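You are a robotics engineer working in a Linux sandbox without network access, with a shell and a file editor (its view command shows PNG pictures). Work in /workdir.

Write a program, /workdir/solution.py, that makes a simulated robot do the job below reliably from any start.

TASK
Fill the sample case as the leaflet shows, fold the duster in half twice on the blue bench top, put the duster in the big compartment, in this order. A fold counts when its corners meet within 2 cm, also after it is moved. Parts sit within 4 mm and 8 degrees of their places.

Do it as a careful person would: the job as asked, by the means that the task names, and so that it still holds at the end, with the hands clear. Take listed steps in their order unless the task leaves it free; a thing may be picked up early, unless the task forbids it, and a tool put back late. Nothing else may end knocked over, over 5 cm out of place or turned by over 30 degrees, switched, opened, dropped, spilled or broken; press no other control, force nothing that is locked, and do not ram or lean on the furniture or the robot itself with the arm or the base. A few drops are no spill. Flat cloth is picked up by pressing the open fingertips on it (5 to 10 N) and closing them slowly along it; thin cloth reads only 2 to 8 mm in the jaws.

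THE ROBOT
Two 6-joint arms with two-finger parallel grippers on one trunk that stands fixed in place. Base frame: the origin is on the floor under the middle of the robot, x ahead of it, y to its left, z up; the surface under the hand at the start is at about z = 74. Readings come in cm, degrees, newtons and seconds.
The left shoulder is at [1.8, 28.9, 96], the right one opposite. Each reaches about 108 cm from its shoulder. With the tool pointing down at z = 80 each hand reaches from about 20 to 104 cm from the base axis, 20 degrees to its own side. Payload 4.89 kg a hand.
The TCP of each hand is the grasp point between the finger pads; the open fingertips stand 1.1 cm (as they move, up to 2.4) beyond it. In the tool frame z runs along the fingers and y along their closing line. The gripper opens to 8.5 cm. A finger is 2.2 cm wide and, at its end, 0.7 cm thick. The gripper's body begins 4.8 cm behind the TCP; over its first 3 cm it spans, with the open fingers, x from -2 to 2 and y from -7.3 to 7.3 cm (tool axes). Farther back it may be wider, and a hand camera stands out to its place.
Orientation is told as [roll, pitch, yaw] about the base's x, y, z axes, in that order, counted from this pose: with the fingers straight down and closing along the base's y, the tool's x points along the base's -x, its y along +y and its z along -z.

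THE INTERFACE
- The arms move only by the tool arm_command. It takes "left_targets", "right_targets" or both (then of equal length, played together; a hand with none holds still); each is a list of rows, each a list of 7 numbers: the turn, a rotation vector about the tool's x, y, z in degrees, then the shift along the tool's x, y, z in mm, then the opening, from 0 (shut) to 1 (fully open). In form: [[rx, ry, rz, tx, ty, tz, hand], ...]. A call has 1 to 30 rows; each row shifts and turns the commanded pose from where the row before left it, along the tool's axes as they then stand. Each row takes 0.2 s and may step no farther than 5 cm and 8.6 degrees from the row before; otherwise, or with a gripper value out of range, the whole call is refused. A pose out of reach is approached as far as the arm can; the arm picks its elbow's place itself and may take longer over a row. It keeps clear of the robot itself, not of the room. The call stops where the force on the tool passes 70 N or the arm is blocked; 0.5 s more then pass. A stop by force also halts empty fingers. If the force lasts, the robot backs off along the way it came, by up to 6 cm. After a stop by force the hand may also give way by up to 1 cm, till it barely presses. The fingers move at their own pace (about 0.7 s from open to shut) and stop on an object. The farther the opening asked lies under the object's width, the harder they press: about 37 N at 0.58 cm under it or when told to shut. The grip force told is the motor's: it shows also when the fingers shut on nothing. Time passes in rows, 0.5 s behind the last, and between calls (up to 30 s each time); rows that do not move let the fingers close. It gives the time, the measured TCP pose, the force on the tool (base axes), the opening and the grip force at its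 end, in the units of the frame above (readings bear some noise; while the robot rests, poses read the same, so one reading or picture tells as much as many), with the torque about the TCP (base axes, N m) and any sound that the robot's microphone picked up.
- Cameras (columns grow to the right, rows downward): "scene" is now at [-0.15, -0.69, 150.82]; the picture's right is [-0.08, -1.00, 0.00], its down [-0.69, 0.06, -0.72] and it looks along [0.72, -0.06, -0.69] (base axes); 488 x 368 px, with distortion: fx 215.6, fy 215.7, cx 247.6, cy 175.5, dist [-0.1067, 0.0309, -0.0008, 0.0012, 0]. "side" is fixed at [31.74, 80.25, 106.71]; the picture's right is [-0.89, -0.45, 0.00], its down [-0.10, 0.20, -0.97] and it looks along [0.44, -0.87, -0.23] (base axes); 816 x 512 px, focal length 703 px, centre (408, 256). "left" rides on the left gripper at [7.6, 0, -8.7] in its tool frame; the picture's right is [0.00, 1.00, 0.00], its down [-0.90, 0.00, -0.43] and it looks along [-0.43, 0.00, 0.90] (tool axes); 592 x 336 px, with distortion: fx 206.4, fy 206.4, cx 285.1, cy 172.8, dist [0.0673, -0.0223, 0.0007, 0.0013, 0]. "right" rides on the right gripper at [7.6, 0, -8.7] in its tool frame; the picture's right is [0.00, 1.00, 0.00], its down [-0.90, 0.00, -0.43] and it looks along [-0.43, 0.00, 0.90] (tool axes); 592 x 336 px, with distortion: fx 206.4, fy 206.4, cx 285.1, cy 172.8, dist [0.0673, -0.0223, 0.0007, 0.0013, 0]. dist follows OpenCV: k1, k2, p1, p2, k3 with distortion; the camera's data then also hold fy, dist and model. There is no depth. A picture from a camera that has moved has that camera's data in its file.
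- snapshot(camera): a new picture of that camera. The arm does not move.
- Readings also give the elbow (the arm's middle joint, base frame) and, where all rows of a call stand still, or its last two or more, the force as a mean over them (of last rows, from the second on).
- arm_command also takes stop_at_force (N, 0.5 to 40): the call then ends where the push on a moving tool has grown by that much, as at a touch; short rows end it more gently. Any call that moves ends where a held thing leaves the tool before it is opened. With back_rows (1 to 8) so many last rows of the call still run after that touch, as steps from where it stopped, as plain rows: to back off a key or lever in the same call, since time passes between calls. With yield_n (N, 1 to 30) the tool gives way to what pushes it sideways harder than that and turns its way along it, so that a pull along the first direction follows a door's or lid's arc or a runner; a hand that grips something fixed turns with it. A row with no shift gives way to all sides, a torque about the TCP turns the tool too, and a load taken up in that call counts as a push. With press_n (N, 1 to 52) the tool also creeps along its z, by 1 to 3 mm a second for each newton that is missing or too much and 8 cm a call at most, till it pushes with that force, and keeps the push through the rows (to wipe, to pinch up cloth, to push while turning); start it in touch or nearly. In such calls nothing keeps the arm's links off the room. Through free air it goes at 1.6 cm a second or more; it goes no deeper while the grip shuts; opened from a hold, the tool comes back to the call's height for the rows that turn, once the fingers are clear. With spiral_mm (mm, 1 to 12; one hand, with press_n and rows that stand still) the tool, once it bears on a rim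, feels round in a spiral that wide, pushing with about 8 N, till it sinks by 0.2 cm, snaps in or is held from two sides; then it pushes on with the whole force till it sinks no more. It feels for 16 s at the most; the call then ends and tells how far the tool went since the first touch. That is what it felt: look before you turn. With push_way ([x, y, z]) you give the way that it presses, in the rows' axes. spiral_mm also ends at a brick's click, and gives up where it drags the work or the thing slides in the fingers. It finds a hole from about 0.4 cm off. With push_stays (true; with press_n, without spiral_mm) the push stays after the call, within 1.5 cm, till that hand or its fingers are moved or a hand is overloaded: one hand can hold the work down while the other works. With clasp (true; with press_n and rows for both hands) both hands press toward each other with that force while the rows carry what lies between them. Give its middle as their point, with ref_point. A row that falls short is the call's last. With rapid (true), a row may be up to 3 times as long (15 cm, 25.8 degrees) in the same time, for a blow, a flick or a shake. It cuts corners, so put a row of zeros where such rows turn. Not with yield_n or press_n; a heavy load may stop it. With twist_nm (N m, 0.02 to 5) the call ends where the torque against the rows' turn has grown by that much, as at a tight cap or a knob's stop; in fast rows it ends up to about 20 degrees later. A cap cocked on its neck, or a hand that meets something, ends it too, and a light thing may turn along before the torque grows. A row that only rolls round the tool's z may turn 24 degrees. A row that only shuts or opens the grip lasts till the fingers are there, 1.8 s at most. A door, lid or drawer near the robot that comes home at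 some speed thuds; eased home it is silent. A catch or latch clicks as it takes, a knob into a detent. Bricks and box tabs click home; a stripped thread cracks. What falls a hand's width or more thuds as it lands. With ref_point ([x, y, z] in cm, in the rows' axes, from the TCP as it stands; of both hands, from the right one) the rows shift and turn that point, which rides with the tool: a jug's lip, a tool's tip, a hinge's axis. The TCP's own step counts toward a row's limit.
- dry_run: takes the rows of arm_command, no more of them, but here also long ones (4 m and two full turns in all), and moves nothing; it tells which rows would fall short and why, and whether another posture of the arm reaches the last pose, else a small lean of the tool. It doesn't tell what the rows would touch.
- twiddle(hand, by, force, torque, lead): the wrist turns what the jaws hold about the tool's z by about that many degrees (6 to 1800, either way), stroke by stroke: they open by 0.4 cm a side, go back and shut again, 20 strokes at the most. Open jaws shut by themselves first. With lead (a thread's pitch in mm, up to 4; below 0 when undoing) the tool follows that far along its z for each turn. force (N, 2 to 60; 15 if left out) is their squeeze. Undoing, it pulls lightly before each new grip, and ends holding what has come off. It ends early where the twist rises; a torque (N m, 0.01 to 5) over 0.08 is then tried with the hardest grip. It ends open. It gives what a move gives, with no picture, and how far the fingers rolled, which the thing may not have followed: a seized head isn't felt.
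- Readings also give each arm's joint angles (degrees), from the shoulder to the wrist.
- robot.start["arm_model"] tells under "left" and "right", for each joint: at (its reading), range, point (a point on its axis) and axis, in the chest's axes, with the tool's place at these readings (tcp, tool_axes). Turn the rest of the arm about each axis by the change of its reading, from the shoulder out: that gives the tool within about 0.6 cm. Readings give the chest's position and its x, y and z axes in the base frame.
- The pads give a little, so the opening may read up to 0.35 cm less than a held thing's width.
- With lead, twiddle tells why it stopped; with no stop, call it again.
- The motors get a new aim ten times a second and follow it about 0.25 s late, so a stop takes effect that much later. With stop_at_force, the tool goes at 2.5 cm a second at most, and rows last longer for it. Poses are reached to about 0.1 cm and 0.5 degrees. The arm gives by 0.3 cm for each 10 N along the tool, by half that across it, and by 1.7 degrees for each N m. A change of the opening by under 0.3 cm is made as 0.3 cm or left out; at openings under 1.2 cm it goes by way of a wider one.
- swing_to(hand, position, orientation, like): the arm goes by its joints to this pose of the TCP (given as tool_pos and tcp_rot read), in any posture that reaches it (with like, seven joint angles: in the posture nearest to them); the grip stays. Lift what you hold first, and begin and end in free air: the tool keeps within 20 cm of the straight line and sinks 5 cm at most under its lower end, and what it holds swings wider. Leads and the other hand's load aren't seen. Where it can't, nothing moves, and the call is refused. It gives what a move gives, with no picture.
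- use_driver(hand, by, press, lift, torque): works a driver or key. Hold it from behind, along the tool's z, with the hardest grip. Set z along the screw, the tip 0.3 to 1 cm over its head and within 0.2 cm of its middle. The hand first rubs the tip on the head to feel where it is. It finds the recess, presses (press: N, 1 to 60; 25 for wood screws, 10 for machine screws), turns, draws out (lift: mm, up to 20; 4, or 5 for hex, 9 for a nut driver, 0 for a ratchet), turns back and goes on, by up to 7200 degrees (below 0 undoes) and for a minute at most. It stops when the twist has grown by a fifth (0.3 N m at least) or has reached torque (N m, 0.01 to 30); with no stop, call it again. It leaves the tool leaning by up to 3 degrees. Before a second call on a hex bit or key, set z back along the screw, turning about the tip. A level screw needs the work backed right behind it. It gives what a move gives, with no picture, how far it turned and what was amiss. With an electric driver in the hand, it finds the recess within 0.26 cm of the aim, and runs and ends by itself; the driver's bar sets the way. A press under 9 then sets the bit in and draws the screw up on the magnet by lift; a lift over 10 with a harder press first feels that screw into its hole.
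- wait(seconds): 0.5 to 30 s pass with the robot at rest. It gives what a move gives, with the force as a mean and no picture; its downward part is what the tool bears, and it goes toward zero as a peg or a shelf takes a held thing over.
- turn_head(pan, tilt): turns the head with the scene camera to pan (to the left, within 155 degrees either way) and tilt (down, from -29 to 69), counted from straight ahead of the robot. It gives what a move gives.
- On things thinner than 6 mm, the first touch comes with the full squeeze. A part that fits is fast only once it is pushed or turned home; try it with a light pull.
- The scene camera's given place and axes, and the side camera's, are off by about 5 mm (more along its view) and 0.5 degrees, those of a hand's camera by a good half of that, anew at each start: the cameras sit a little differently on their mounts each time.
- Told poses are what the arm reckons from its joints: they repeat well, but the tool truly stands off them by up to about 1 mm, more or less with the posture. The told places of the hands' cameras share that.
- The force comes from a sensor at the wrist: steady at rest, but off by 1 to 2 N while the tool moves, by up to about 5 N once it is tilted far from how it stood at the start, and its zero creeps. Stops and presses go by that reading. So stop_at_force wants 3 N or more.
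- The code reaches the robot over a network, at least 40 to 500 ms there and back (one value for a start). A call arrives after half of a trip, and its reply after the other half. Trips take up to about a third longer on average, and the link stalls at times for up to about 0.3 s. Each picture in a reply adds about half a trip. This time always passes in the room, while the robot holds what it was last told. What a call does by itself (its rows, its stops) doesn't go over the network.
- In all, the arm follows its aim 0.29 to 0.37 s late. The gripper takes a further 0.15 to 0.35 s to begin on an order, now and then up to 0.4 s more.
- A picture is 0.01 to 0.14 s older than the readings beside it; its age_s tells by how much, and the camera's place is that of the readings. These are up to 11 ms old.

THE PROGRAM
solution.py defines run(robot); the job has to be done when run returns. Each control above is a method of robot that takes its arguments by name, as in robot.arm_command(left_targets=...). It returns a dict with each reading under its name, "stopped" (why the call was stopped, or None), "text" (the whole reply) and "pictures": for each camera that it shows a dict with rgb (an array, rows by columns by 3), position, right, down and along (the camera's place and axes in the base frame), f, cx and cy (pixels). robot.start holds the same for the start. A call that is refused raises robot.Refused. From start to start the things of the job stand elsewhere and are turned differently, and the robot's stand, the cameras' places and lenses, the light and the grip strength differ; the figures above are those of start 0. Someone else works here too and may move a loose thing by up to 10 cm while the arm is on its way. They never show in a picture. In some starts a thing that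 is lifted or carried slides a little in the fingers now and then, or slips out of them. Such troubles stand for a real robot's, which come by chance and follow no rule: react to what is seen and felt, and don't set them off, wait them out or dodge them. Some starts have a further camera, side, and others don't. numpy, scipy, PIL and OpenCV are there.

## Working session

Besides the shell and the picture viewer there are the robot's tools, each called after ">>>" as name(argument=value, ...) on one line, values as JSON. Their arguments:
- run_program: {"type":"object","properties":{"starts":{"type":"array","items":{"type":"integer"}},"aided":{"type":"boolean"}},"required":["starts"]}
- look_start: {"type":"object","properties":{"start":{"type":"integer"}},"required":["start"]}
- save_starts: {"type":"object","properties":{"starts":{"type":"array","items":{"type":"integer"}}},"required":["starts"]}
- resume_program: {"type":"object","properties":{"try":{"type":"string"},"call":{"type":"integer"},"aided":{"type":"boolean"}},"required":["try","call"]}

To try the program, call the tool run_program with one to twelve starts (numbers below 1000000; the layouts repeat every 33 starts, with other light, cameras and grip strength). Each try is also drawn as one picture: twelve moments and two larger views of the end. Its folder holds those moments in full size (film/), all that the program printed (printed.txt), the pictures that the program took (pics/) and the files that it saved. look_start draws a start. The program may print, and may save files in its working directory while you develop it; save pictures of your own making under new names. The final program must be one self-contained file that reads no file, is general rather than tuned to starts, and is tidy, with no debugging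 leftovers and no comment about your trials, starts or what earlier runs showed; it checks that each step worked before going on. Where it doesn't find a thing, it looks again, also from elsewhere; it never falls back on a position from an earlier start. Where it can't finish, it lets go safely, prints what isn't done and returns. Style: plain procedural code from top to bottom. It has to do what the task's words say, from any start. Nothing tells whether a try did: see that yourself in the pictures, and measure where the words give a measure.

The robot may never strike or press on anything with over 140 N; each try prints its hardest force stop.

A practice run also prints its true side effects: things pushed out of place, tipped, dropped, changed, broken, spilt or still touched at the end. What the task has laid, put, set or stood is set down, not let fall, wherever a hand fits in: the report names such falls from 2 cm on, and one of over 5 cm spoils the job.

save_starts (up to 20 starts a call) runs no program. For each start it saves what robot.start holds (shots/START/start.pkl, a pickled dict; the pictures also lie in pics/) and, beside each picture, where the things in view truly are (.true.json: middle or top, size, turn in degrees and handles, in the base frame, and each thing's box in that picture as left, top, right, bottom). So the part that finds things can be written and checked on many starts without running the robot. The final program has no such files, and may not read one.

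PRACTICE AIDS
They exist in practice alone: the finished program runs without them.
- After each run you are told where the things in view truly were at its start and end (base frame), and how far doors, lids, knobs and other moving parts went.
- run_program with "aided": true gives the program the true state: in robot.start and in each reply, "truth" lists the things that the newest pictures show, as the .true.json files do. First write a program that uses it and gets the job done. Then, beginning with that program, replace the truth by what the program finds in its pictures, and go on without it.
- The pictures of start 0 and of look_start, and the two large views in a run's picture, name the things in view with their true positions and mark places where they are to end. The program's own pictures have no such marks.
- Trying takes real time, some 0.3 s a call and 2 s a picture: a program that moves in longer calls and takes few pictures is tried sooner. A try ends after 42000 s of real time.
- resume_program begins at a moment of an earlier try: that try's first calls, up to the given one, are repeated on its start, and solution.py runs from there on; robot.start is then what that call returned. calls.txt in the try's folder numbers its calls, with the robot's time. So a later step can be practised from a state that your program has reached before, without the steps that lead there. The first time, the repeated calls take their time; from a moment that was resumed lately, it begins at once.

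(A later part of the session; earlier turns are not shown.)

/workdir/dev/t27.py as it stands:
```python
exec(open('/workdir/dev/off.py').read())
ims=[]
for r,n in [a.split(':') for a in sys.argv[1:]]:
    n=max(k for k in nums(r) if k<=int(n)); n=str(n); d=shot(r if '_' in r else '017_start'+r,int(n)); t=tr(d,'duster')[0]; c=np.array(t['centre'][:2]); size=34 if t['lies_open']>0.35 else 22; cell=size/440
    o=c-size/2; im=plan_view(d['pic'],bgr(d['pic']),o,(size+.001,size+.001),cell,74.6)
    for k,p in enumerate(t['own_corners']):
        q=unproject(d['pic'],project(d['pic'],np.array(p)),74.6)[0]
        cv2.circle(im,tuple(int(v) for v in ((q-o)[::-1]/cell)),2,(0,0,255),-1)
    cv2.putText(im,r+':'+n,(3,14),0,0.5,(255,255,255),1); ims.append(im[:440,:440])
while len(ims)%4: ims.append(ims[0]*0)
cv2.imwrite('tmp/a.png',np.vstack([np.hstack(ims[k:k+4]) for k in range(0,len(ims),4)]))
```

>>> run_program(starts=[198,200,202,204,205,206,207,208,214,215,223,228], aided=true)

```text
start 198: the program ran to its end; ended at 299 s after 140 calls; force stops 0; side effects: sc cloth is still touched; picture: runs/023_start198/film.png
truly, at the start (base frame, cm): sample case middle [81.7, 0.9, 75.1], turned 165.0 degrees; neon sample middle [98.4, -38.3, 74.8], turned -103.0 degrees; neon sample middle [71.1, -30.1, 74.8], turned -85.0 degrees; neon sample middle [68.4, -22.5, 74.8], turned -107.0 degrees; neon sample middle [67.7, -35.6, 74.8], turned -75.0 degrees; neon sample middle [77.1, -41.9, 74.8], turned 101.0 degrees; neon sample middle [86.5, -34.9, 74.8], turned -86.0 degrees; neon sample middle [81.4, -21.8, 74.8], turned -87.0 degrees; neon sample middle [68.2, -42.1, 74.8], turned 48.0 degrees; remote middle [99.2, -26.6, 74.8], turned 173.0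 degrees; battery pack middle [83.9, -28.3, 75.1], turned 105.0 degrees; duster middle [82.5, 32.9, 76.4], its own corners [[78.6, 42.4, 76.4], [83.4, 36.8, 74.1], [91.4, 28.5, 74.5], [81.4, 40.2, 76.4]], 20% lying open; blue bench top top [94.0, 10.0, 74.0], turned -90.0 degrees; big compartment top [87.2, 5.7, 74.5], turned 165.0 degrees
truly, at the end (base frame, cm): sample case middle [81.7, 0.9, 75.1], turned 165.0 degrees; neon sample middle [98.4, -38.3, 74.8], turned -103.0 degrees; neon sample middle [71.1, -30.1, 74.8], turned -85.0 degrees; neon sample middle [68.4, -22.5, 74.8], turned -107.0 degrees; neon sample middle [67.7, -35.6, 74.8], turned -75.0 degrees; neon sample middle [77.1, -41.9, 74.8], turned 101.0 degrees; neon sample middle [86.5, -34.9, 74.8], turned -86.0 degrees; neon sample middle [81.4, -21.8, 74.8], turned -87.0 degrees; neon sample middle [68.2, -42.1, 74.8], turned 48.0 degrees; remote middle [99.2, -26.6, 74.8], turned 173.0 degrees; battery pack middle [83.9, -28.3, 75.1], turned 105.0 degrees; duster middle [75.9, 43.4, 74.8], its own corners [[58.4, 39.4, 74.1], [71.7, 49.7, 74.3], [86.0, 44.3, 74.2], [82.7, 26.3, 74.1]], 64% lying open; blue bench top top [94.0, 10.0, 74.0], turned -90.0 degrees; big compartment top [87.2, 5.7, 74.5], turned 165.0 degrees

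start 200: the program ran to its end; ended at 193 s after 91 calls; force stops 0; side effects: none; picture: runs/023_start200/film.png
truly, at the start (base frame, cm): sample case middle [87.3, -7.3, 75.1], turned 86.0 degrees; neon sample middle [102.3, -33.7, 74.8], turned -157.0 degrees; neon sample middle [91.8, -44.5, 74.8], turned 137.0 degrees; neon sample middle [71.9, -55.6, 74.8], turned 111.0 degrees; neon sample middle [71.1, -45.5, 74.8], turned 116.0 degrees; neon sample middle [91.0, -29.2, 74.8], turned 125.0 degrees; neon sample middle [80.5, -53.0, 74.8], turned 9.0 degrees; neon sample middle [82.9, -40.4, 74.8], turned -3.0 degrees; neon sample middle [68.9, -40.0, 74.8], turned -103.0 degrees; remote middle [87.6, -53.2, 74.8], turned 86.0 degrees; battery pack middle [81.0, -31.4, 75.1], turned -103.0 degrees; duster middle [81.3, 24.0, 75.8], its own corners [[74.3, 30.8, 76.3], [80.1, 27.3, 74.1], [90.6, 23.6, 74.5], [74.4, 30.2, 74.9]], 21% lying open; blue bench top top [99.0, 0.0, 74.0], turned -90.0 degrees; big compartment top [93.0, -11.7, 74.5], turned 86.0 degrees
truly, at the end (base frame, cm): sample case middle [87.3, -7.3, 75.1], turned 86.0 degrees; neon sample middle [102.3, -33.7, 74.8], turned -157.0 degrees; neon sample middle [91.8, -44.5, 74.8], turned 137.0 degrees; neon sample middle [71.9, -55.6, 74.8], turned 111.0 degrees; neon sample middle [71.1, -45.5, 74.8], turned 116.0 degrees; neon sample middle [91.0, -29.2, 74.8], turned 125.0 degrees; neon sample middle [80.5, -53.0, 74.8], turned 9.0 degrees; neon sample middle [82.9, -40.4, 74.8], turned -3.0 degrees; neon sample middle [68.9, -40.0, 74.8], turned -103.0 degrees; remote middle [87.6, -53.2, 74.8], turned 86.0 degrees; battery pack middle [81.0, -31.4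, 75.1], turned -103.0 degrees; duster middle [75.8, 27.1, 74.2], its own corners [[84.5, 12.5, 75.1], [62.7, 12.3, 74.1], [62.3, 41.8, 74.0], [81.2, 39.7, 74.2]], 81% lying open; blue bench top top [99.0, 0.0, 74.0], turned -90.0 degrees; big compartment top [93.0, -11.7, 74.5], turned 86.0 degrees

start 202: the program ran to its end; ended at 302 s after 150 calls; force stops 0; side effects: none; picture: runs/023_start202/film.png
truly, at the start (base frame, cm): sample case middle [79.9, 1.5, 75.1], turned 82.0 degrees; neon sample middle [79.0, -20.0, 74.8], turned -79.0 degrees; neon sample middle [65.3, -30.4, 74.8], turned -87.0 degrees; neon sample middle [72.6, -25.0, 74.8], turned 96.0 degrees; neon sample middle [77.4, -42.8, 74.8], turned -88.0 degrees; neon sample middle [64.5, -39.6, 74.8], turned -57.0 degrees; neon sample middle [73.6, -33.4, 74.8], turned 157.0 degrees; neon sample middle [95.9, -20.1, 74.8], turned 42.0 degrees; neon sample middle [63.5, -23.4, 74.8], turned 179.0 degrees; remote middle [86.8, -33.4, 74.8], turned -107.0 degrees; battery pack middle [103.0, -29.0, 75.1], turned -63.0 degrees; duster middle [77.2, 32.3, 75.7], its own corners [[69.1, 39.5, 75.6], [76.3, 36.0, 74.1], [87.4, 28.3, 74.6], [77.7, 42.0, 74.1]], 27% lying open; blue bench top top [94.0, 10.0, 74.0], turned -90.0 degrees; big compartment top [85.3, -3.3, 74.5], turned 82.0 degrees
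truly, at the end (base frame, cm): sample case middle [79.9, 1.5, 75.1], turned 82.0 degrees; neon sample middle [79.0, -20.0, 74.8], turned -79.0 degrees; neon sample middle [65.3, -30.4, 74.8], turned -87.0 degrees; neon sample middle [72.6, -25.0, 74.8], turned 96.0 degrees; neon sample middle [77.4, -42.8, 74.8], turned -88.0 degrees; neon sample middle [64.5, -39.6, 74.8], turned -57.0 degrees; neon sample middle [73.6, -33.4, 74.8], turned 157.0 degrees; neon sample middle [95.9, -20.1, 74.8], turned 42.0 degrees; neon sample middle [63.5, -23.4, 74.8], turned 179.0 degrees; remote middle [86.8, -33.4, 74.8], turned -107.0 degrees; battery pack middle [103.0, -29.0, 75.1], turned -63.0 degrees; duster middle [71.3, 39.0, 74.6], its own corners [[83.4, 50.2, 74.3], [57.2, 38.9, 74.2], [80.8, 21.3, 74.3], [62.1, 34.5, 74.1]], 43% lying open; blue bench top top [94.0, 10.0, 74.0], turned -90.0 degrees; big compartment top [85.3, -3.3, 74.5], turned 82.0 degrees

start 204: the program ran to its end; ended at 273 s after 139 calls; force stops 0; side effects: none; picture: runs/023_start204/film.png
truly, at the start (base frame, cm): sample case middle [79.7, 0.2, 75.1], turned -98.0 degrees; neon sample middle [70.3, -44.2, 74.8], turned -16.0 degrees; neon sample middle [88.5, -40.1, 74.8], turned -172.0 degrees; neon sample middle [67.4, -20.3, 74.8], turned -95.0 degrees; neon sample middle [74.8, -28.1, 74.8], turned -2.0 degrees; neon sample middle [62.9, -40.2, 74.8], turned -39.0 degrees; neon sample middle [61.9, -27.8, 74.8], turned 156.0 degrees; neon sample middle [88.8, -25.1, 74.8], turned 128.0 degrees; neon sample middle [67.7, -31.2, 74.8], turned 163.0 degrees; remote middle [77.8, -42.4, 74.8], turned -135.0 degrees; battery pack middle [98.5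, -20.8, 75.1], turned -133.0 degrees; duster middle [84.2, 28.3, 76.4], its own corners [[79.2, 38.2, 75.2], [83.5, 30.0, 74.1], [92.1, 28.2, 74.1], [80.4, 35.7, 76.0]], 20% lying open; blue bench top top [94.0, 10.0, 74.0], turned -90.0 degrees; big compartment top [74.3, 5.0, 74.5], turned -98.0 degrees
truly, at the end (base frame, cm): sample case middle [79.7, 0.2, 75.1], turned -98.0 degrees; neon sample middle [70.3, -44.2, 74.8], turned -16.0 degrees; neon sample middle [88.5, -40.1, 74.8], turned -172.0 degrees; neon sample middle [67.4, -20.3, 74.8], turned -95.0 degrees; neon sample middle [74.8, -28.1, 74.8], turned -2.0 degrees; neon sample middle [62.9, -40.2, 74.8], turned -39.0 degrees; neon sample middle [61.9, -27.8, 74.8], turned 156.0 degrees; neon sample middle [88.8, -25.1, 74.8], turned 128.0 degrees; neon sample middle [67.7, -31.2, 74.8], turned 163.0 degrees; remote middle [77.8, -42.4, 74.8], turned -135.0 degrees; battery pack middle [98.5, -20.8, 75.1], turned -133.0 degrees; duster middle [73.1, 35.9, 74.2], its own corners [[87.8, 21.2, 74.5], [58.8, 21.4, 74.6], [58.5, 50.9, 74.1], [87.8, 50.5, 74.4]], 98% lying open; blue bench top top [94.0, 10.0, 74.0], turned -90.0 degrees; big compartment top [74.3, 5.0, 74.5], turned -98.0 degrees

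start 205: the program ran to its end; ended at 176 s after 97 calls; force stops 0; side effects: none; picture: runs/023_start205/film.png
truly, at the start (base frame, cm): sample case middle [80.0, -8.9, 75.1], turned 107.0 degrees; neon sample middle [96.4, -42.1, 74.8], turned -30.0 degrees; neon sample middle [62.4, -32.9, 74.8], turned 162.0 degrees; neon sample middle [88.6, -55.9, 74.8], turned 107.0 degrees; neon sample middle [70.6, -40.1, 74.8], turned -109.0 degrees; neon sample middle [79.6, -45.7, 74.8], turned -98.0 degrees; neon sample middle [89.6, -41.1, 74.8], turned -164.0 degrees; neon sample middle [78.7, -52.9, 74.8], turned 11.0 degrees; neon sample middle [68.1, -55.3, 74.8], turned -171.0 degrees; remote middle [81.8, -35.6, 74.8], turned -4.0 degrees; battery pack middle [69.9, -46.4, 75.1], turned -44.0 degrees; duster middle [81.5, 26.0, 75.7], its own corners [[75.8, 35.0, 76.0], [80.5, 27.7, 74.1], [90.8, 21.4, 74.7], [82.2, 34.7, 74.1]], 24% lying open; blue bench top top [94.0, 0.0, 74.0], turned -90.0 degrees; big compartment top [86.9, -11.0, 74.5], turned 107.0 degrees
truly, at the end (base frame, cm): sample case middle [80.0, -8.9, 75.1], turned 107.0 degrees; neon sample middle [96.4, -42.1, 74.8], turned -30.0 degrees; neon sample middle [62.4, -32.9, 74.8], turned 162.0 degrees; neon sample middle [88.6, -55.9, 74.8], turned 107.0 degrees; neon sample middle [70.6, -40.1, 74.8], turned -109.0 degrees; neon sample middle [79.6, -45.7, 74.8], turned -98.0 degrees; neon sample middle [89.6, -41.1, 74.8], turned -164.0 degrees; neon sample middle [78.7, -52.9, 74.8], turned 11.0 degrees; neon sample middle [68.1, -55.3, 74.8], turned -171.0 degrees; remote middle [81.8, -35.6, 74.8], turned -4.0 degrees; battery pack middle [69.9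, -46.4, 75.1], turned -44.0 degrees; duster middle [73.7, 30.4, 74.5], its own corners [[82.7, 17.3, 77.1], [58.1, 17.7, 74.3], [64.4, 46.5, 74.1], [83.8, 40.3, 76.3]], 77% lying open; blue bench top top [94.0, 0.0, 74.0], turned -90.0 degrees; big compartment top [86.9, -11.0, 74.5], turned 107.0 degrees

start 206: the program ran to its end; ended at 303 s after 140 calls; force stops 0; side effects: sc cloth is still touched; picture: runs/023_start206/film.png
truly, at the start (base frame, cm): sample case middle [79.2, -2.4, 75.1], turned 7.0 degrees; neon sample middle [71.1, -49.6, 74.8], turned -83.0 degrees; neon sample middle [67.8, -36.2, 74.8], turned 76.0 degrees; neon sample middle [68.9, -26.3, 74.8], turned -85.0 degrees; neon sample middle [84.6, -30.9, 74.8], turned 6.0 degrees; neon sample middle [72.0, -41.1, 74.8], turned -102.0 degrees; neon sample middle [92.9, -46.0, 74.8], turned -71.0 degrees; neon sample middle [83.0, -42.5, 74.8], turned 57.0 degrees; neon sample middle [77.6, -32.8, 74.8], turned -113.0 degrees; remote middle [92.5, -25.5, 74.8], turned 105.0 degrees; battery pack middle [83.9, -50.3, 75.1], turned 43.0 degrees; duster middle [79.2, 26.8, 75.8], its own corners [[70.8, 33.6, 75.2], [78.2, 31.3, 74.1], [86.0, 28.4, 74.1], [72.0, 32.1, 75.5]], 19% lying open; blue bench top top [94.0, 5.0, 74.0], turned -90.0 degrees; big compartment top [76.0, -8.9, 74.5], turned 7.0 degrees
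truly, at the end (base frame, cm): sample case middle [79.2, -2.4, 75.1], turned 7.0 degrees; neon sample middle [71.1, -49.6, 74.8], turned -83.0 degrees; neon sample middle [67.8, -36.2, 74.8], turned 76.0 degrees; neon sample middle [68.9, -26.3, 74.8], turned -85.0 degrees; neon sample middle [84.6, -30.9, 74.8], turned 6.0 degrees; neon sample middle [72.0, -41.1, 74.8], turned -102.0 degrees; neon sample middle [92.9, -46.0, 74.8], turned -71.0 degrees; neon sample middle [83.0, -42.5, 74.8], turned 57.0 degrees; neon sample middle [77.6, -32.8, 74.8], turned -113.0 degrees; remote middle [92.5, -25.5, 74.8], turned 105.0 degrees; battery pack middle [83.9, -50.3, 75.1], turned 43.0 degrees; duster middle [72.2, 30.7, 75.3], its own corners [[55.4, 30.3, 73.3], [71.8, 27.3, 74.2], [83.1, 21.5, 78.8], [60.2, 24.4, 74.1]], 44% lying open; blue bench top top [94.0, 5.0, 74.0], turned -90.0 degrees; big compartment top [76.0, -8.9, 74.5], turned 7.0 degrees

start 207: the program ran to its end; ended at 251 s after 135 calls; force stops 0; side effects: none; picture: runs/023_start207/film.png
truly, at the start (base frame, cm): sample case middle [82.2, 0.7, 75.1], turned -91.0 degrees; neon sample middle [75.7, -24.8, 74.8], turned 7.0 degrees; neon sample middle [66.3, -45.3, 74.8], turned 176.0 degrees; neon sample middle [75.2, -40.6, 74.8], turned -144.0 degrees; neon sample middle [61.9, -50.4, 74.8], turned 179.0 degrees; neon sample middle [80.1, -49.2, 74.8], turned 79.0 degrees; neon sample middle [65.2, -24.2, 74.8], turned 57.0 degrees; neon sample middle [94.0, -47.8, 74.8], turned 108.0 degrees; neon sample middle [67.5, -32.6, 74.8], turned -106.0 degrees; remote middle [96.4, -31.5, 74.8], turned 67.0 degrees; battery pack middle [88.5, -19.8, 75.1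], turned -175.0 degrees; duster middle [82.9, 25.2, 75.7], its own corners [[76.9, 32.6, 76.3], [81.6, 28.3, 74.1], [95.3, 20.2, 74.1], [80.9, 33.0, 76.2]], 27% lying open; blue bench top top [94.0, 5.0, 74.0], turned -90.0 degrees; big compartment top [76.2, 4.8, 74.5], turned -91.0 degrees
truly, at the end (base frame, cm): sample case middle [82.2, 0.7, 75.1], turned -91.0 degrees; neon sample middle [75.7, -24.8, 74.8], turned 7.0 degrees; neon sample middle [66.3, -45.3, 74.8], turned 176.0 degrees; neon sample middle [75.2, -40.6, 74.8], turned -144.0 degrees; neon sample middle [61.9, -50.4, 74.8], turned 179.0 degrees; neon sample middle [80.1, -49.2, 74.8], turned 79.0 degrees; neon sample middle [65.2, -24.2, 74.8], turned 57.0 degrees; neon sample middle [94.0, -47.8, 74.8], turned 108.0 degrees; neon sample middle [67.5, -32.6, 74.8], turned -106.0 degrees; remote middle [96.4, -31.5, 74.8], turned 67.0 degrees; battery pack middle [88.5, -19.8, 75.1], turned -175.0 degrees; duster middle [73.4, 34.8, 74.2], its own corners [[89.6, 22.2, 74.6], [86.3, 47.9, 74.9], [57.7, 49.1, 74.3], [60.3, 19.4, 74.1]], 95% lying open; blue bench top top [94.0, 5.0, 74.0], turned -90.0 degrees; big compartment top [76.2, 4.8, 74.5], turned -91.0 degrees

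start 208: the program ran to its end; ended at 188 s after 107 calls; force stops 0; side effects: none; picture: runs/023_start208/film.png
truly, at the start (base frame, cm): sample case middle [86.1, -5.6, 75.1], turned -87.0 degrees; neon sample middle [81.1, -37.0, 74.8], turned 3.0 degrees; neon sample middle [74.5, -29.3, 74.8], turned 143.0 degrees; neon sample middle [105.0, -43.7, 74.8], turned 102.0 degrees; neon sample middle [80.2, -46.9, 74.8], turned 172.0 degrees; neon sample middle [96.2, -49.7, 74.8], turned -110.0 degrees; neon sample middle [86.3, -38.8, 74.8], turned -169.0 degrees; neon sample middle [86.7, -26.7, 74.8], turned -49.0 degrees; neon sample middle [68.8, -43.1, 74.8], turned -159.0 degrees; remote middle [96.3, -30.4, 74.8], turned -8.0 degrees; battery pack middle [88.8, -55.8, 75.1], turned 116.0 degrees; duster middle [87.9, 20.2, 75.7], its own corners [[81.9, 27.6, 76.3], [86.6, 23.4, 74.1], [100.3, 15.3, 74.1], [85.9, 28.0, 76.2]], 27% lying open; blue bench top top [99.0, 0.0, 74.0], turned -90.0 degrees; big compartment top [80.0, -1.9, 74.5], turned -87.0 degrees
truly, at the end (base frame, cm): sample case middle [86.1, -5.6, 75.1], turned -87.0 degrees; neon sample middle [81.1, -37.0, 74.8], turned 3.0 degrees; neon sample middle [74.5, -29.3, 74.8], turned 143.0 degrees; neon sample middle [105.0, -43.7, 74.8], turned 102.0 degrees; neon sample middle [80.2, -46.9, 74.8], turned 172.0 degrees; neon sample middle [96.2, -49.7, 74.8], turned -110.0 degrees; neon sample middle [86.3, -38.8, 74.8], turned -169.0 degrees; neon sample middle [86.7, -26.7, 74.8], turned -49.0 degrees; neon sample middle [68.8, -43.1, 74.8], turned -159.0 degrees; remote middle [96.3, -30.4, 74.8], turned -8.0 degrees; battery pack middle [88.8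, -55.8, 75.1], turned 116.0 degrees; duster middle [77.6, 28.8, 74.1], its own corners [[84.3, 13.9, 74.3], [85.4, 43.4, 74.3], [64.4, 44.0, 74.4], [63.3, 14.4, 74.2]], 85% lying open; blue bench top top [99.0, 0.0, 74.0], turned -90.0 degrees; big compartment top [80.0, -1.9, 74.5], turned -87.0 degrees

start 214: the program ran to its end; ended at 171 s after 95 calls; force stops 0; side effects: none; picture: runs/023_start214/film.png
truly, at the start (base frame, cm): sample case middle [82.3, -21.3, 75.1], turned 87.0 degrees; neon sample middle [80.1, -47.1, 74.8], turned -72.0 degrees; neon sample middle [65.8, -50.7, 74.8], turned -97.0 degrees; neon sample middle [95.7, -53.1, 74.8], turned 79.0 degrees; neon sample middle [79.6, -53.6, 74.8], turned -59.0 degrees; neon sample middle [78.7, -60.6, 74.8], turned 93.0 degrees; neon sample middle [96.3, -62.5, 74.8], turned 142.0 degrees; neon sample middle [84.9, -40.9, 74.8], turned -108.0 degrees; neon sample middle [70.6, -42.5, 74.8], turned -71.0 degrees; remote middle [97.2, -44.3, 74.8], turned -87.0 degrees; battery pack middle [65.8, -60.6, 75.1], turned -128.0 degrees; duster middle [79.3, 15.8, 75.9], its own corners [[72.5, 21.6, 76.4], [78.9, 19.2, 74.1], [88.8, 15.8, 74.1], [75.2, 18.8, 77.0]], 20% lying open; blue bench top top [94.0, -10.0, 74.0], turned -90.0 degrees; big compartment top [88.1, -25.6, 74.5], turned 87.0 degrees
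truly, at the end (base frame, cm): sample case middle [82.3, -21.3, 75.1], turned 87.0 degrees; neon sample middle [80.1, -47.1, 74.8], turned -72.0 degrees; neon sample middle [65.8, -50.7, 74.8], turned -97.0 degrees; neon sample middle [95.7, -53.1, 74.8], turned 79.0 degrees; neon sample middle [79.6, -53.6, 74.8], turned -59.0 degrees; neon sample middle [78.7, -60.6, 74.8], turned 93.0 degrees; neon sample middle [96.3, -62.5, 74.8], turned 142.0 degrees; neon sample middle [84.9, -40.9, 74.8], turned -108.0 degrees; neon sample middle [70.6, -42.5, 74.8], turned -71.0 degrees; remote middle [97.2, -44.3, 74.8], turned -87.0 degrees; battery pack middle [65.8, -60.6, 75.1], turned -128.0 degrees; duster middle [73.0, 11.8, 74.2], its own corners [[59.7, -3.8, 74.1], [58.3, 25.4, 74.1], [81.9, 27.4, 74.8], [80.3, -1.8, 74.3]], 87% lying open; blue bench top top [94.0, -10.0, 74.0], turned -90.0 degrees; big compartment top [88.1, -25.6, 74.5], turned 87.0 degrees

start 215: the program ran to its end; ended at 300 s after 170 calls; force stops 0; side effects: sc cloth is still touched; picture: runs/023_start215/film.png
truly, at the start (base frame, cm): sample case middle [82.2, -0.5, 75.1], turned 93.0 degrees; neon sample middle [92.5, -24.3, 74.8], turned -58.0 degrees; neon sample middle [70.3, -45.9, 74.8], turned -56.0 degrees; neon sample middle [71.4, -27.9, 74.8], turned -47.0 degrees; neon sample middle [78.9, -31.1, 74.8], turned -171.0 degrees; neon sample middle [69.0, -19.3, 74.8], turned -107.0 degrees; neon sample middle [85.9, -46.0, 74.8], turned 88.0 degrees; neon sample middle [80.9, -40.6, 74.8], turned -88.0 degrees; neon sample middle [82.6, -22.3, 74.8], turned 125.0 degrees; remote middle [93.4, -34.2, 74.8], turned -55.0 degrees; battery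 pack middle [103.0, -20.1, 75.1], turned -51.0 degrees; duster middle [88.6, 32.0, 75.8], its own corners [[80.0, 37.7, 74.8], [88.0, 36.0, 74.1], [99.7, 33.8, 74.4], [81.5, 37.3, 75.5]], 21% lying open; blue bench top top [99.0, 10.0, 74.0], turned -90.0 degrees; big compartment top [88.4, -4.2, 74.5], turned 93.0 degrees
truly, at the end (base frame, cm): sample case middle [82.2, -0.5, 75.1], turned 93.0 degrees; neon sample middle [92.5, -24.3, 74.8], turned -58.0 degrees; neon sample middle [70.3, -45.9, 74.8], turned -56.0 degrees; neon sample middle [71.4, -27.9, 74.8], turned -47.0 degrees; neon sample middle [78.9, -31.1, 74.8], turned -171.0 degrees; neon sample middle [69.0, -19.3, 74.8], turned -107.0 degrees; neon sample middle [85.9, -46.0, 74.8], turned 88.0 degrees; neon sample middle [80.9, -40.6, 74.8], turned -88.0 degrees; neon sample middle [82.6, -22.3, 74.8], turned 125.0 degrees; remote middle [93.4, -34.2, 74.8], turned -55.0 degrees; battery pack middle [103.0, -20.1, 75.1], turned -51.0 degrees; duster middle [84.0, 29.2, 76.6], its own corners [[67.8, 23.0, 74.1], [83.4, 26.8, 75.8], [98.5, 41.9, 74.1], [90.6, 26.8, 77.7]], 38% lying open; blue bench top top [99.0, 10.0, 74.0], turned -90.0 degrees; big compartment top [88.4, -4.2, 74.5], turned 93.0 degrees

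start 223: the program ran to its end; ended at 290 s after 159 calls; force stops 0; side effects: sc cloth is still touched; picture: runs/023_start223/film.png
truly, at the start (base frame, cm): sample case middle [81.0, -5.0, 75.1], turned 175.0 degrees; neon sample middle [98.3, -43.0, 74.8], turned 1.0 degrees; neon sample middle [71.9, -38.7, 74.8], turned 144.0 degrees; neon sample middle [95.6, -29.3, 74.8], turned -159.0 degrees; neon sample middle [104.1, -17.4, 74.8], turned -157.0 degrees; neon sample middle [67.3, -49.8, 74.8], turned 131.0 degrees; neon sample middle [82.2, -39.6, 74.8], turned -107.0 degrees; neon sample middle [91.7, -41.3, 74.8], turned -177.0 degrees; neon sample middle [76.4, -54.7, 74.8], turned 16.0 degrees; remote middle [84.1, -31.0, 74.8], turned 51.0 degrees; battery pack middle [87.6, -49.3, 75.1], turned -6.0 degrees; duster middle [91.8, 30.0, 76.0], its own corners [[83.3, 36.5, 75.4], [91.4, 33.7, 74.1], [101.4, 31.6, 74.1], [86.4, 36.6, 74.8]], 20% lying open; blue bench top top [99.0, 5.0, 74.0], turned -90.0 degrees; big compartment top [85.5, 0.6, 74.5], turned 175.0 degrees
truly, at the end (base frame, cm): sample case middle [81.0, -5.0, 75.1], turned 175.0 degrees; neon sample middle [98.3, -43.0, 74.8], turned 1.0 degrees; neon sample middle [71.9, -38.7, 74.8], turned 144.0 degrees; neon sample middle [95.6, -29.3, 74.8], turned -159.0 degrees; neon sample middle [104.1, -17.4, 74.8], turned -157.0 degrees; neon sample middle [67.3, -49.8, 74.8], turned 131.0 degrees; neon sample middle [82.2, -39.6, 74.8], turned -107.0 degrees; neon sample middle [91.7, -41.3, 74.8], turned -177.0 degrees; neon sample middle [76.4, -54.7, 74.8], turned 16.0 degrees; remote middle [84.1, -31.0, 74.8], turned 51.0 degrees; battery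 pack middle [87.6, -49.3, 75.1], turned -6.0 degrees; duster middle [72.7, 33.4, 76.1], its own corners [[83.4, 18.2, 74.1], [60.1, 31.3, 78.4], [75.1, 48.7, 86.5], [61.8, 32.3, 77.5]], 41% lying open; blue bench top top [99.0, 5.0, 74.0], turned -90.0 degrees; big compartment top [85.5, 0.6, 74.5], turned 175.0 degrees

start 228: the program ran to its end; ended at 294 s after 150 calls; force stops 0; side effects: sc cloth is still touched; picture: runs/023_start228/film.png
truly, at the start (base frame, cm): sample case middle [77.0, 1.8, 75.1], turned -2.0 degrees; neon sample middle [71.1, -44.9, 74.8], turned -161.0 degrees; neon sample middle [82.8, -43.2, 74.8], turned 148.0 degrees; neon sample middle [65.7, -21.7, 74.8], turned -94.0 degrees; neon sample middle [98.9, -11.1, 74.8], turned 145.0 degrees; neon sample middle [66.4, -37.7, 74.8], turned 91.0 degrees; neon sample middle [100.5, -34.0, 74.8], turned -10.0 degrees; neon sample middle [74.4, -32.9, 74.8], turned -84.0 degrees; neon sample middle [63.0, -27.3, 74.8], turned -125.0 degrees; remote middle [80.4, -24.8, 74.8], turned 83.0 degrees; battery pack middle [91.4, -33.8, 75.1], turned 44.0 degrees; duster middle [86.1, 32.0, 76.4], its own corners [[80.2, 39.8, 75.6], [87.0, 35.6, 74.1], [93.6, 30.2, 74.1], [82.2, 37.6, 77.1]], 19% lying open; blue bench top top [94.0, 10.0, 74.0], turned -90.0 degrees; big compartment top [72.8, -4.1, 74.5], turned -2.0 degrees
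truly, at the end (base frame, cm): sample case middle [77.0, 1.8, 75.1], turned -2.0 degrees; neon sample middle [71.1, -44.9, 74.8], turned -161.0 degrees; neon sample middle [82.8, -43.2, 74.8], turned 148.0 degrees; neon sample middle [65.7, -21.7, 74.8], turned -94.0 degrees; neon sample middle [98.9, -11.1, 74.8], turned 145.0 degrees; neon sample middle [66.4, -37.7, 74.8], turned 91.0 degrees; neon sample middle [100.5, -34.0, 74.8], turned -10.0 degrees; neon sample middle [74.4, -32.9, 74.8], turned -84.0 degrees; neon sample middle [63.0, -27.3, 74.8], turned -125.0 degrees; remote middle [80.4, -24.8, 74.8], turned 83.0 degrees; battery pack middle [91.4, -33.8, 75.1], turned 44.0 degrees; duster middle [70.2, 40.2, 76.4], its own corners [[55.2, 37.2, 69.9], [74.1, 22.4, 82.2], [73.3, 38.1, 74.3], [67.6, 53.1, 74.4]], 56% lying open; blue bench top top [94.0, 10.0, 74.0], turned -90.0 degrees; big compartment top [72.8, -4.1, 74.5], turned -2.0 degrees
```

```bash
cd /workdir; python3 tl.py $(ls runs | grep ^023) | cut -c1-400; grep -c TROUBLE runs/023_*/log.txt | grep -v ":0"
```

```text
023_start198 L20 L22 [left 20.73 front 58.05 ] L27 
  A0/0 box[17.55,15.71]0.67 p#31(0.36) e-0.2 d2.9 t#39(0.2) e-3.0 R46 swap e10.2 e5.0 e1.2 e1.0 e0.8 d3.7 t#63(0.24) e1.6 e2.3 e0.6 R74 d4.2 t#78(0.2) e-0.5 R85 spread 0 True 172.3 L89 
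  A0/0 box[26.87,24.85]0.7 p#93(0.24) side e9.0 e1.9 e0.2 d3.3 t#105(0.28) e-4.9 e0.7 R116 d5.6 t#120(0.24) e-3.3 e2.4 e0.1 R133 spread 0 True 278.8 L137 
  A0/0 box[28.99,25.64]0.79
023_start200 L20 L22 [left 8.27 front 63.05 ] L27 
  A0/0 box[19.7,11.88]0.72 p#31(0.49) side e3.8 e2.7 e0.7 d4.1 t#43(0.3) e-3.1 R50 swap e11.6 e4.7 e0.8 d4.9 t#63(0.23) e-1.5 e2.5 e0.2 R76 d5.4 t#80(0.15) e0.9 R87 spread 0 True 181.3 L91 
  A0/0 box[29.89,25.57]0.91
023_start202 L20 L22 [left 17.95 front 57.8 ] L27 
  A0/0 box[19.54,13.92]0.82 p#31(0.57) e2.3 e0.1 d3.4 t#41(0.23) e-7.3 R48 swap e11.2 e4.6 e3.2 e2.8 e-0.7 d2.5 t#65(0.27) e1.2 e1.6 e1.6 e1.1 e-0.8 R80 d2.2 t#84(0.27) e0.4 R91 spread 0 True 174.5 L95 
  A0/0 box[36.46,18.4]0.48 STOP 2 (left hand): the held thing left the tool p#99(0.0) side R102 spread 0 False 200.5 L105 
  A0/0 box[36.06,17.9]0.49 p#109(0.27) side e5.4 e2.2 e0.4 d3.7 t#121(0.27) e2.0 e-0.2 R130 d2.9 t#134(0.27) e-3.9 e1.9 e0.3 R147 spread 0 True 290.4
023_start204 L20 L22 [left 16.83 front 58.05 ] L27 
  A0/0 box[21.01,11.69]0.7 p#31(0.24) e3.0 e2.9 e2.0 e2.0 e1.4 e0.5 d3.8 t#49(0.2) e0.1 R56 swap e13.3 e2.8 e2.4 e2.0 e0.5 d3.9 t#73(0.2) e-3.1 e2.4 e0.5 R86 d-14.6 spread 0 False 161.8 R92 L95 
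  A0/0 box[21.82,16.08]0.69 p#99(1.08) e2.4 e3.0 e2.9 e1.3 e-0.3 d3.1 t#115(0.2) e-0.8 R122 d2.9 t#126(0.16) e3.8 e-0.3 R135 spread 0 True 262.1 L139 
  A0/0 box[29.88,29.36]0.96
023_start205 L20 L22 [left 9.85 front 58.0 ] L27 
  A0/0 box[18.71,14.97]0.74 p#31(0.36) e1.6 e0.7 d4.1 t#41(0.2) e-5.0 R48 swap e10.0 e3.9 e2.6 e2.4 e1.6 e0.9 e0.8 d4.2 t#69(0.24) e2.6 e2.1 e0.4 R80 d3.8 t#84(0.2) e1.2 e0.0 R93 spread 0 True 164.3 L97 
  A0/0 box[29.03,26.68]0.84
023_start206 L20 L22 [left 15.7 front 58.0 ] L27 
  A0/0 box[20.05,11.6]0.69 p#31(0.36) e-0.4 d2.8 t#39(0.17) e0.1 R46 swap e11.5 e6.9 e1.3 e1.6 e1.0 e-1.1 e2.0 e1.0 e-1.2 e1.8 spread 0 False 151.2 R77 L80 
  A0/0 box[21.62,17.25]0.77 p#84(0.24) side e7.2 e-0.3 d2.9 t#94(0.84) e2.8 e0.2 R103 d2.6 t#107(0.19) e-3.6 e3.0 e-0.4 R120 spread 0 True 258.6 L124 
  A0/0 box[29.35,25.73]0.49 p#128(0.24) side e9.4 e4.5 e1.0 e-0.2 d3.2
023_start207 L20 L22 [left 15.25 front 57.95 ] L27 
  A0/0 box[20.83,14.59]0.72 p#31(0.2) e8.1 e3.9 e1.9 e1.8 e0.8 d4.2 t#47(0.2) e1.1 R54 swap e10.9 e5.1 e4.6 e0.6 d4.0 t#69(0.2) e0.9 R76 d-13.1 spread 0 False 138.5 R82 L85 
  A0/0 box[26.35,13.2]0.65 p#89(0.39) e8.7 e4.0 e2.2 e1.5 e0.4 d3.8 t#105(0.16) e-1.3 e1.2 e0.9 R118 d4.2 t#122(0.16) e2.8 e0.1 R131 spread 0 True 239.6 L135 
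  A0/0 box[29.84,29.54]0.92
023_start208 L20 L22 [left 9.68 front 62.95 ] L27 
  A0/0 box[20.8,14.56]0.72 p#31(0.41) e-5.9 e5.5 e-2.0 e3.8 e-1.2 e3.5 e-0.6 d2.7 t#57(0.19) e-4.3 R64 swap e13.2 e3.8 e3.5 e0.8 d4.2 t#79(0.19) e4.0 e1.4 e-0.0 R90 d3.4 t#94(0.19) e3.5 e-0.1 R103 spread 0 True 176.1 L107 
  A0/0 box[29.67,25.28]0.97
023_start214 L18 L20 [left -5.94 front 58.05 ] L25 
  A0/0 box[17.88,12.86]0.74 p#29(0.25) side e8.5 e3.1 e1.0 e0.0 d3.3 t#43(0.19) e1.8 R50 swap e11.9 e6.4 e1.1 e-0.5 d2.9 t#65(0.25) e1.8 e2.0 e1.9 e0.6 R78 d4.0 t#82(0.15) e2.9 e-0.5 R91 spread 0 True 159.6 L95 
  A0/0 box[29.92,26.68]0.93
023_start215 L20 L22 [left 14.87 front 62.95 ] L27 
  A0/0 box[20.17,12.29]0.7 p#31(0.25) e4.5 e4.0 e2.6 e0.3 d3.7 t#45(0.25) e2.0 R52 swap e10.3 e4.1 e3.6 e4.0 e-0.7 d2.6 t#69(0.19) e3.6 e2.1 e1.3 e-0.2 R82 d3.1 t#86(0.28) e-1.6 e1.9 e1.1 e-0.5 R101 spread 0 True 170.4 L105 
  A0/0 box[29.93,26.66]0.52 STOP 2 (left hand): the held thing left the tool p#109(0.0) side R112 spread 0 False 192.3 L115 
  A0/0 box[29.82,26.65]0.52 p#119(0.0) side R122 spread 0 False 209.9 L125 
  A0/0 box[29.92,26.41]0.52 p#129(0.0) side R132 spread 0 False 229.4 L135 
  A0/0 box[29.91,26.39]0.52 STOP 2 (left hand): the held thing left the tool p#139(0.0) side R142 spread 0 False 246.5 L145 
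  A0/0 box[38.15,20.66]0.51 p#149(0.0) side R152 spread 0 False 264.4 L155 
  A0/0 box[30.1,26.11]0.52 p#159(0.0) side R162 spread 0 False 284.5 L165 
  A0/0 box[30.05,26.12]0.52 p#169(0.28) side
023_start223 L20 L22 [left 12.69 front 63.0 ] L27 
  A0/0 box[19.0,13.16]0.7 p#31(0.36) e-7.3 e1.8 e1.2 e0.2 d3.5 t#47(0.15) e-4.9 R54 swap e12.9 e6.2 e2.6 e-1.5 e3.8 e-1.4 e3.6 e-0.8 d2.7 t#81(0.21) e3.9 e2.3 e1.1 e0.0 R94 d3.8 t#98(0.25) e-0.8 R105 spread 0 True 184.2 L109 
  A0/0 box[29.8,29.61]0.49 p#113(0.32) side e4.5 e3.9 e2.8 e0.9 d4.2 t#127(0.25) e-6.4 R134 swap e11.8 e3.3 e-0.2 d2.8 t#147(0.29) e-0.2 R154 d3.1 t#158(0.21)
023_start228 L20 L22 [left 18.64 front 58.05 ] L27 
  A0/0 box[18.89,12.36]0.72 p#31(0.25) e7.9 e2.4 e1.9 e0.7 d4.1 t#45(0.2) e-0.1 R52 swap e10.4 e5.2 e3.1 e0.0 d3.4 t#67(0.2) e-8.0 R74 swap e12.8 e3.2 e2.0 e2.0 e1.3 e0.7 d4.2 t#93(0.2) e2.0 e2.2 e1.8 e0.2 R106 d3.6 t#110(0.2) e2.7 e0.1 R119 spread 0 True 229.8 L123 
  A0/0 box[29.5,27.29]0.57 p#127(0.25) side e8.8 e2.3 e2.4 e1.1 e0.0 d3.3 t#143(0.17) e2.3 e3.0
```

```bash
cd /workdir; grep -h "^pinched" runs/023_start215/log.txt runs/023_start202/log.txt runs/021_start144/log.txt runs/021_start164/log.txt | cut -c1-260; sed -n '104,112p' runs/023_start215/calls.txt | cut -c1-400; python3 dev/t27.py 023_start215:105 023_start215:115 023_start215:125 023_start215:135 023_start215:145 023_start215:155 023_start215:165 023_start202:95; grep -B8 -A3 "depth -1[34]" runs/023_start204/log.txt runs/023_start207/log.txt | cut -d- -f2- | cut -c1-250
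```

```text
pinched #31 t 61.1 real 354 l [90.2, 28.4, 81.5, -36.7, 0.1, -0.2] F [-0.2, 0.3, -0.1] gap 0.25  ([[81.0, 38.5, 74.3], [88.9, 36.4, 74.1], [101.8, 29.9, 74.4], [82.4, 38.5, 74.6]], 0.21, 81.2)
pinched #109 t 188.8 real 2143 l [81.2, 22.8, 81.4, 4.3, 0.1, 0.1] F [0.1, 0.0, -0.2] gap 0.0 stopped in row 2 (le ([[63.5, 22.2, 74.1], [80.0, 25.1, 74.3], [88.3, 49.9, 74.1], [90.5, 20.8, 74.1]], 0.5, 76.2)
pinched #119 t 206.3 real 2216 l [86.1, 29.5, 81.3, -86.4, 0.0, -0.1] F [-0.6, 0.2, -0.3] gap 0.0  ([[63.9, 22.4, 74.1], [80.2, 25.5, 74.3], [88.9, 49.9, 74.1], [91.0, 20.7, 74.1]], 0.5, 76.3)
pinched #129 t 226.0 real 2330 l [86.3, 29.2, 81.2, -83.7, 0.3, -0.1] F [0.0, -0.1, -0.2] gap 0.0  ([[64.4, 22.3, 74.1], [80.3, 25.8, 74.3], [89.3, 49.8, 74.1], [91.4, 20.8, 74.1]], 0.5, 76.4)
pinched #139 t 243.1 real 2385 l [81.8, 23.7, 81.3, 4.3, -0.1, -0.2] F [-0.2, 0.3, -0.5] gap 0.0 stopped in row 2 (le ([[64.6, 22.4, 74.1], [80.4, 26.0, 74.5], [89.8, 49.7, 74.1], [91.0, 20.3, 74.1]], 0.5, 76.2)
pinched #149 t 260.9 real 2445 l [86.9, 29.2, 81.2, -87.9, -0.1, -0.0] F [-0.4, 0.3, -0.3] gap 0.0  ([[64.8, 22.7, 74.1], [80.7, 25.9, 74.4], [90.2, 49.7, 74.1], [91.5, 20.3, 74.1]], 0.5, 76.2)
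pinched #159 t 280.8 real 2508 l [87.2, 29.1, 81.2, -87.8, 0.2, -0.3] F [0.0, 0.5, -0.7] gap 0.0  ([[65.2, 22.8, 74.1], [80.9, 25.9, 74.4], [90.5, 49.7, 74.1], [91.8, 20.3, 74.1]], 0.5, 76.2)
pinched #169 t 299.5 real 2564 l [87.3, 28.9, 81.2, -87.0, 0.1, 0.0] F [0.4, 0.0, -0.7] gap 0.28  ([[65.4, 23.0, 74.1], [81.5, 26.3, 74.8], [93.3, 47.5, 74.1], [89.9, 25.6, 74.3]], 0.42, 80.3)
pinched #31 t 64.6 real 344 l [75.8, 31.8, 81.7, -76.3, 0.1, 0.1] F [0.0, 0.3, -0.6] gap 0.57  ([[70.0, 38.4, 80.2], [74.2, 35.9, 74.1], [88.6, 28.2, 74.3], [79.9, 42.6, 74.1]], 0.26, 82.0)
pinched #99 t 196.5 real 2145 l [78.5, 34.3, 81.3, -81.5, -0.1, 0.4] F [0.3, 0.7, 0.0] gap 0.0 stopped in row 2 (le ([[76.5, 52.4, 76.5], [76.3, 27.2, 74.8], [57.4, 22.6, 74.1], [76.5, 25.8, 74.8]], 0.39, 77.0)
pinched #109 t 216.6 real 2217 l [76.9, 34.4, 81.3, -87.2, 0.1, -0.1] F [0.6, 0.6, -0.2] gap 0.27  ([[77.1, 52.2, 76.4], [72.9, 30.7, 80.5], [56.1, 22.9, 74.0], [72.9, 29.5, 77.4]], 0.36, 80.8)
pinched #256 t 409.3 real 1378 l [91.7, 36.0, 81.1, -71.8, -0.0, 0.1] F [-0.1, 0.4, -0.3] gap 0.0 stopped in row 2 (le ([[79.3, 43.0, 74.3], [85.4, 37.3, 74.1], [96.0, 32.3, 74.1], [89.6, 44.6, 74.2]], 0.27, 78.7)
pinched #266 t 429.7 real 1522 l [85.9, 31.8, 81.6, -36.2, 0.3, -0.2] F [-0.5, -0.1, -0.3] gap 0.35  ([[79.4, 43.4, 75.6], [85.2, 37.4, 74.1], [94.0, 30.9, 74.1], [89.8, 45.0, 74.4]], 0.25, 82.1)
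pinched #388 t 700.7 real 4081 r [80.6, -1.8, 81.7, 83.4, 0.1, 0.1] F [-0.6, -1.1, -0.9] gap 0.29  ([[68.1, -9.2, 74.9], [68.4, -9.1, 74.7], [69.0, -8.9, 75.2], [68.4, -8.9, 75.1]], 0.21, 81.1)
pinched #433 t 793.2 real 5326 r [77.0, -28.2, 81.9, -55.0, -0.1, 0.0] F [-0.1, -0.4, -0.5] gap 0.29  ([[65.4, -30.5, 74.1], [66.9, -30.0, 74.2], [80.2, -33.6, 74.4], [76.7, -26.8, 78.2]], 0.17, 80.8)
pinched #252 t 382.8 real 1244 l [86.6, 31.6, 81.4, -16.4, 0.0, 0.0] F [0.2, 0.8, -0.5] gap 0.97  ([[76.7, 29.7, 75.2], [83.6, 31.8, 74.1], [94.1, 27.4, 74.2], [75.9, 33.3, 74.1]], 0.2, 80.4)
pinched #298 t 462.8 real 2067 r [67.7, -21.9, 81.1, 2.3, 0.1, 0.0] F [0.4, -1.0, -0.9] gap 0.28  ([[89.3, -42.2, 75.4], [81.1, -20.2, 76.6], [62.8, -18.4, 75.2], [62.0, -33.0, 74.1]], 0.62, 79.9)
pinched #428 t 732.8 real 4469 l [80.3, 7.1, 81.8, 83.5, 0.1, -0.2] F [-0.8, 1.0, -0.9] gap 0.0 stopped in row 2 (le ([[67.4, 2.3, 74.8], [69.0, 1.8, 75.2], [67.9, 2.1, 74.6], [67.6, 2.5, 74.7]], 0.25, 76.6)
pinched #438 t 753.0 real 4585 l [71.8, 7.4, 81.9, 81.2, 0.1, -0.1] F [-0.9, 0.9, -1.2] gap 0.2  ([[67.5, 2.3, 74.8], [69.2, 3.4, 79.6], [67.9, 2.1, 74.6], [67.7, 2.5, 74.7]], 0.25, 81.2)
pinched #488 t 839.1 real 5523 r [76.7, -23.0, 81.1, -4.4, 0.1, -0.1] F [0.3, -0.5, -0.5] gap 0.28  ([[65.5, -27.4, 74.1], [61.3, -18.3, 74.1], [81.8, -23.1, 79.2], [86.9, -43.2, 75.7]], 0.56, 80.1)
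104 180.7 s arm_command
105 180.8 s snapshot
106 183.3 s arm_command
107 184.4 s arm_command
108 187.7 s arm_command
109 188.8 s arm_command
110 189.7 s arm_command
111 191.2 s arm_command
112 192.3 s arm_command
brought #80 t 154.4 real 1966 r [65.3, 20.3, 82.2, 90.0, -0.2, 25.1] F [-0.8, 0.0, -1.4] gap 0.16 l [65.3, 51.9, 81.9, -89.8, 0.1, -40.0] F [-0.6, 0.4, -0.1] gap 0.2  ([[65.4, 21.3, 82.9], [60.2, 41.8, 74.2], [65.3, 51.7, 82.8], [55.2, 42.2, 74.7]], 
head #81 t 154.4 real 1969  ([[65.4, 21.3, 82.9], [60.2, 41.8, 74.2], [65.3, 51.7, 82.8], [55.2, 42.2, 74.7]], 0.4, 82.9)
   excess 7.39 2.41
brought #82 t 156.0 real 1981 r [67.3, 20.3, 82.1, 90.1, -0.0, 25.0] F [-0.4, -0.3, -0.8] gap 0.16 l [67.2, 51.8, 81.8, -89.8, 0.1, -40.1] F [-0.5, 0.3, 0.3] gap 0.2  ([[67.3, 21.3, 82.8], [61.8, 41.9, 74.2], [67.2, 51.6, 82.7], [56.9, 42.2, 75.2]], 
head #83 t 156.0 real 1984  ([[67.3, 21.3, 82.8], [61.8, 41.9, 74.2], [67.2, 51.6, 82.7], [56.9, 42.2, 75.2]], 0.39, 82.8)
   excess 9.2 0.49
released #86 t 161.8 real 2032 r [67.2, 16.9, 86.9, 90.1, 0.2, 24.9] F [-0.7, -0.1, -1.4] gap 4.56  ([[68.6, 16.3, 77.1], [62.0, 41.9, 74.2], [67.2, 51.6, 82.7], [57.1, 42.3, 75.1]], 0.42, 82.7)
head #87 t 161.8 real 2035  ([[68.6, 16.3, 77.1], [62.0, 41.9, 74.2], [67.2, 51.6, 82.7], [57.1, 42.3, 75.1]], 0.42, 82.7)
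14.58
== spread 0 False 161.8
brought #89 t 172.3 real 2107 l [75.0, 31.7, 82.4, -89.9, 0.2, -20.0] F [-0.5, 0.2, 0.4] gap 0.2  ([[68.0, 31.1, 74.1], [63.9, 29.0, 75.5], [75.0, 31.1, 83.2], [78.3, 35.8, 74.4]], 0.27, 83.2)
released #92 t 177.2 real 2135 l [75.1, 34.4, 87.2, -89.9, 0.2, -20.0] F [-0.5, 0.2, -0.1] gap 4.48  ([[68.0, 31.1, 74.1], [63.9, 29.0, 75.5], [70.9, 29.9, 80.1], [78.3, 35.8, 74.4]], 0.28, 80.1)
-
   half 14.5
brought #71 t 131.4 real 1528 r [52.0, 18.7, 107.2, 89.9, 0.3, 24.7] F [1.0, -0.1, -0.4] gap 0.16 l [52.0, 50.4, 106.8, -89.6, 0.4, -40.3] F [-0.5, 0.6, -1.0] gap 0.2  ([[52.9, 21.0, 107.4], [48.8, 34.7, 83.6], [52.0, 51.1, 107.0], [55.9, 39.0, 94.7]
   most 34
brought #72 t 134.4 real 1608 r [69.8, 18.9, 82.2, 89.9, -0.1, 25.2] F [0.8, -0.7, -0.5] gap 0.16 l [69.9, 50.1, 81.8, -90.3, -0.1, -40.0] F [-0.6, 0.6, -0.2] gap 0.2  ([[70.9, 21.1, 82.4], [58.3, 33.6, 66.4], [69.9, 50.9, 82.0], [74.5, 39.2, 74.1]],
head #73 t 134.4 real 1612  ([[70.9, 21.1, 82.3], [56.5, 33.5, 66.4], [69.9, 50.9, 82.0], [74.6, 39.1, 74.1]], 0.42, 82.3)
   excess 12 0.87
released #76 t 138.5 real 1692 r [69.9, 15.4, 86.8, 90.2, -0.2, 25.2] F [0.7, 0.0, -1.0] gap 4.49  ([[72.2, 16.5, 76.1], [56.9, 33.8, 66.3], [69.9, 50.9, 82.0], [74.5, 39.1, 74.1]], 0.44, 82.0)
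head #77 t 138.5 real 1696  ([[72.2, 16.5, 76.1], [56.8, 33.8, 66.3], [69.9, 50.9, 82.0], [74.5, 39.1, 74.1]], 0.44, 82.0)
171 [3.4, 4.8] depth -13.06
== spread 0 False 138.5
brought #79 t 148.7 real 1849 l [75.0, 30.2, 82.2, -89.9, -0.2, -19.9] F [0.1, -0.1, 0.3] gap 0.2  ([[56.0, 21.9, 72.5], [73.3, 38.7, 74.1], [74.9, 30.8, 82.6], [77.2, 29.4, 74.1]], 0.26, 82.6)
released #82 t 152.8 real 1904 l [74.9, 32.9, 87.3, -89.9, -0.2, -19.9] F [-0.6, 0.2, -0.3] gap 4.52  ([[56.1, 22.0, 72.1], [73.6, 38.9, 74.1], [75.2, 34.7, 75.5], [76.6, 29.7, 74.1]], 0.28, 79.6)
```

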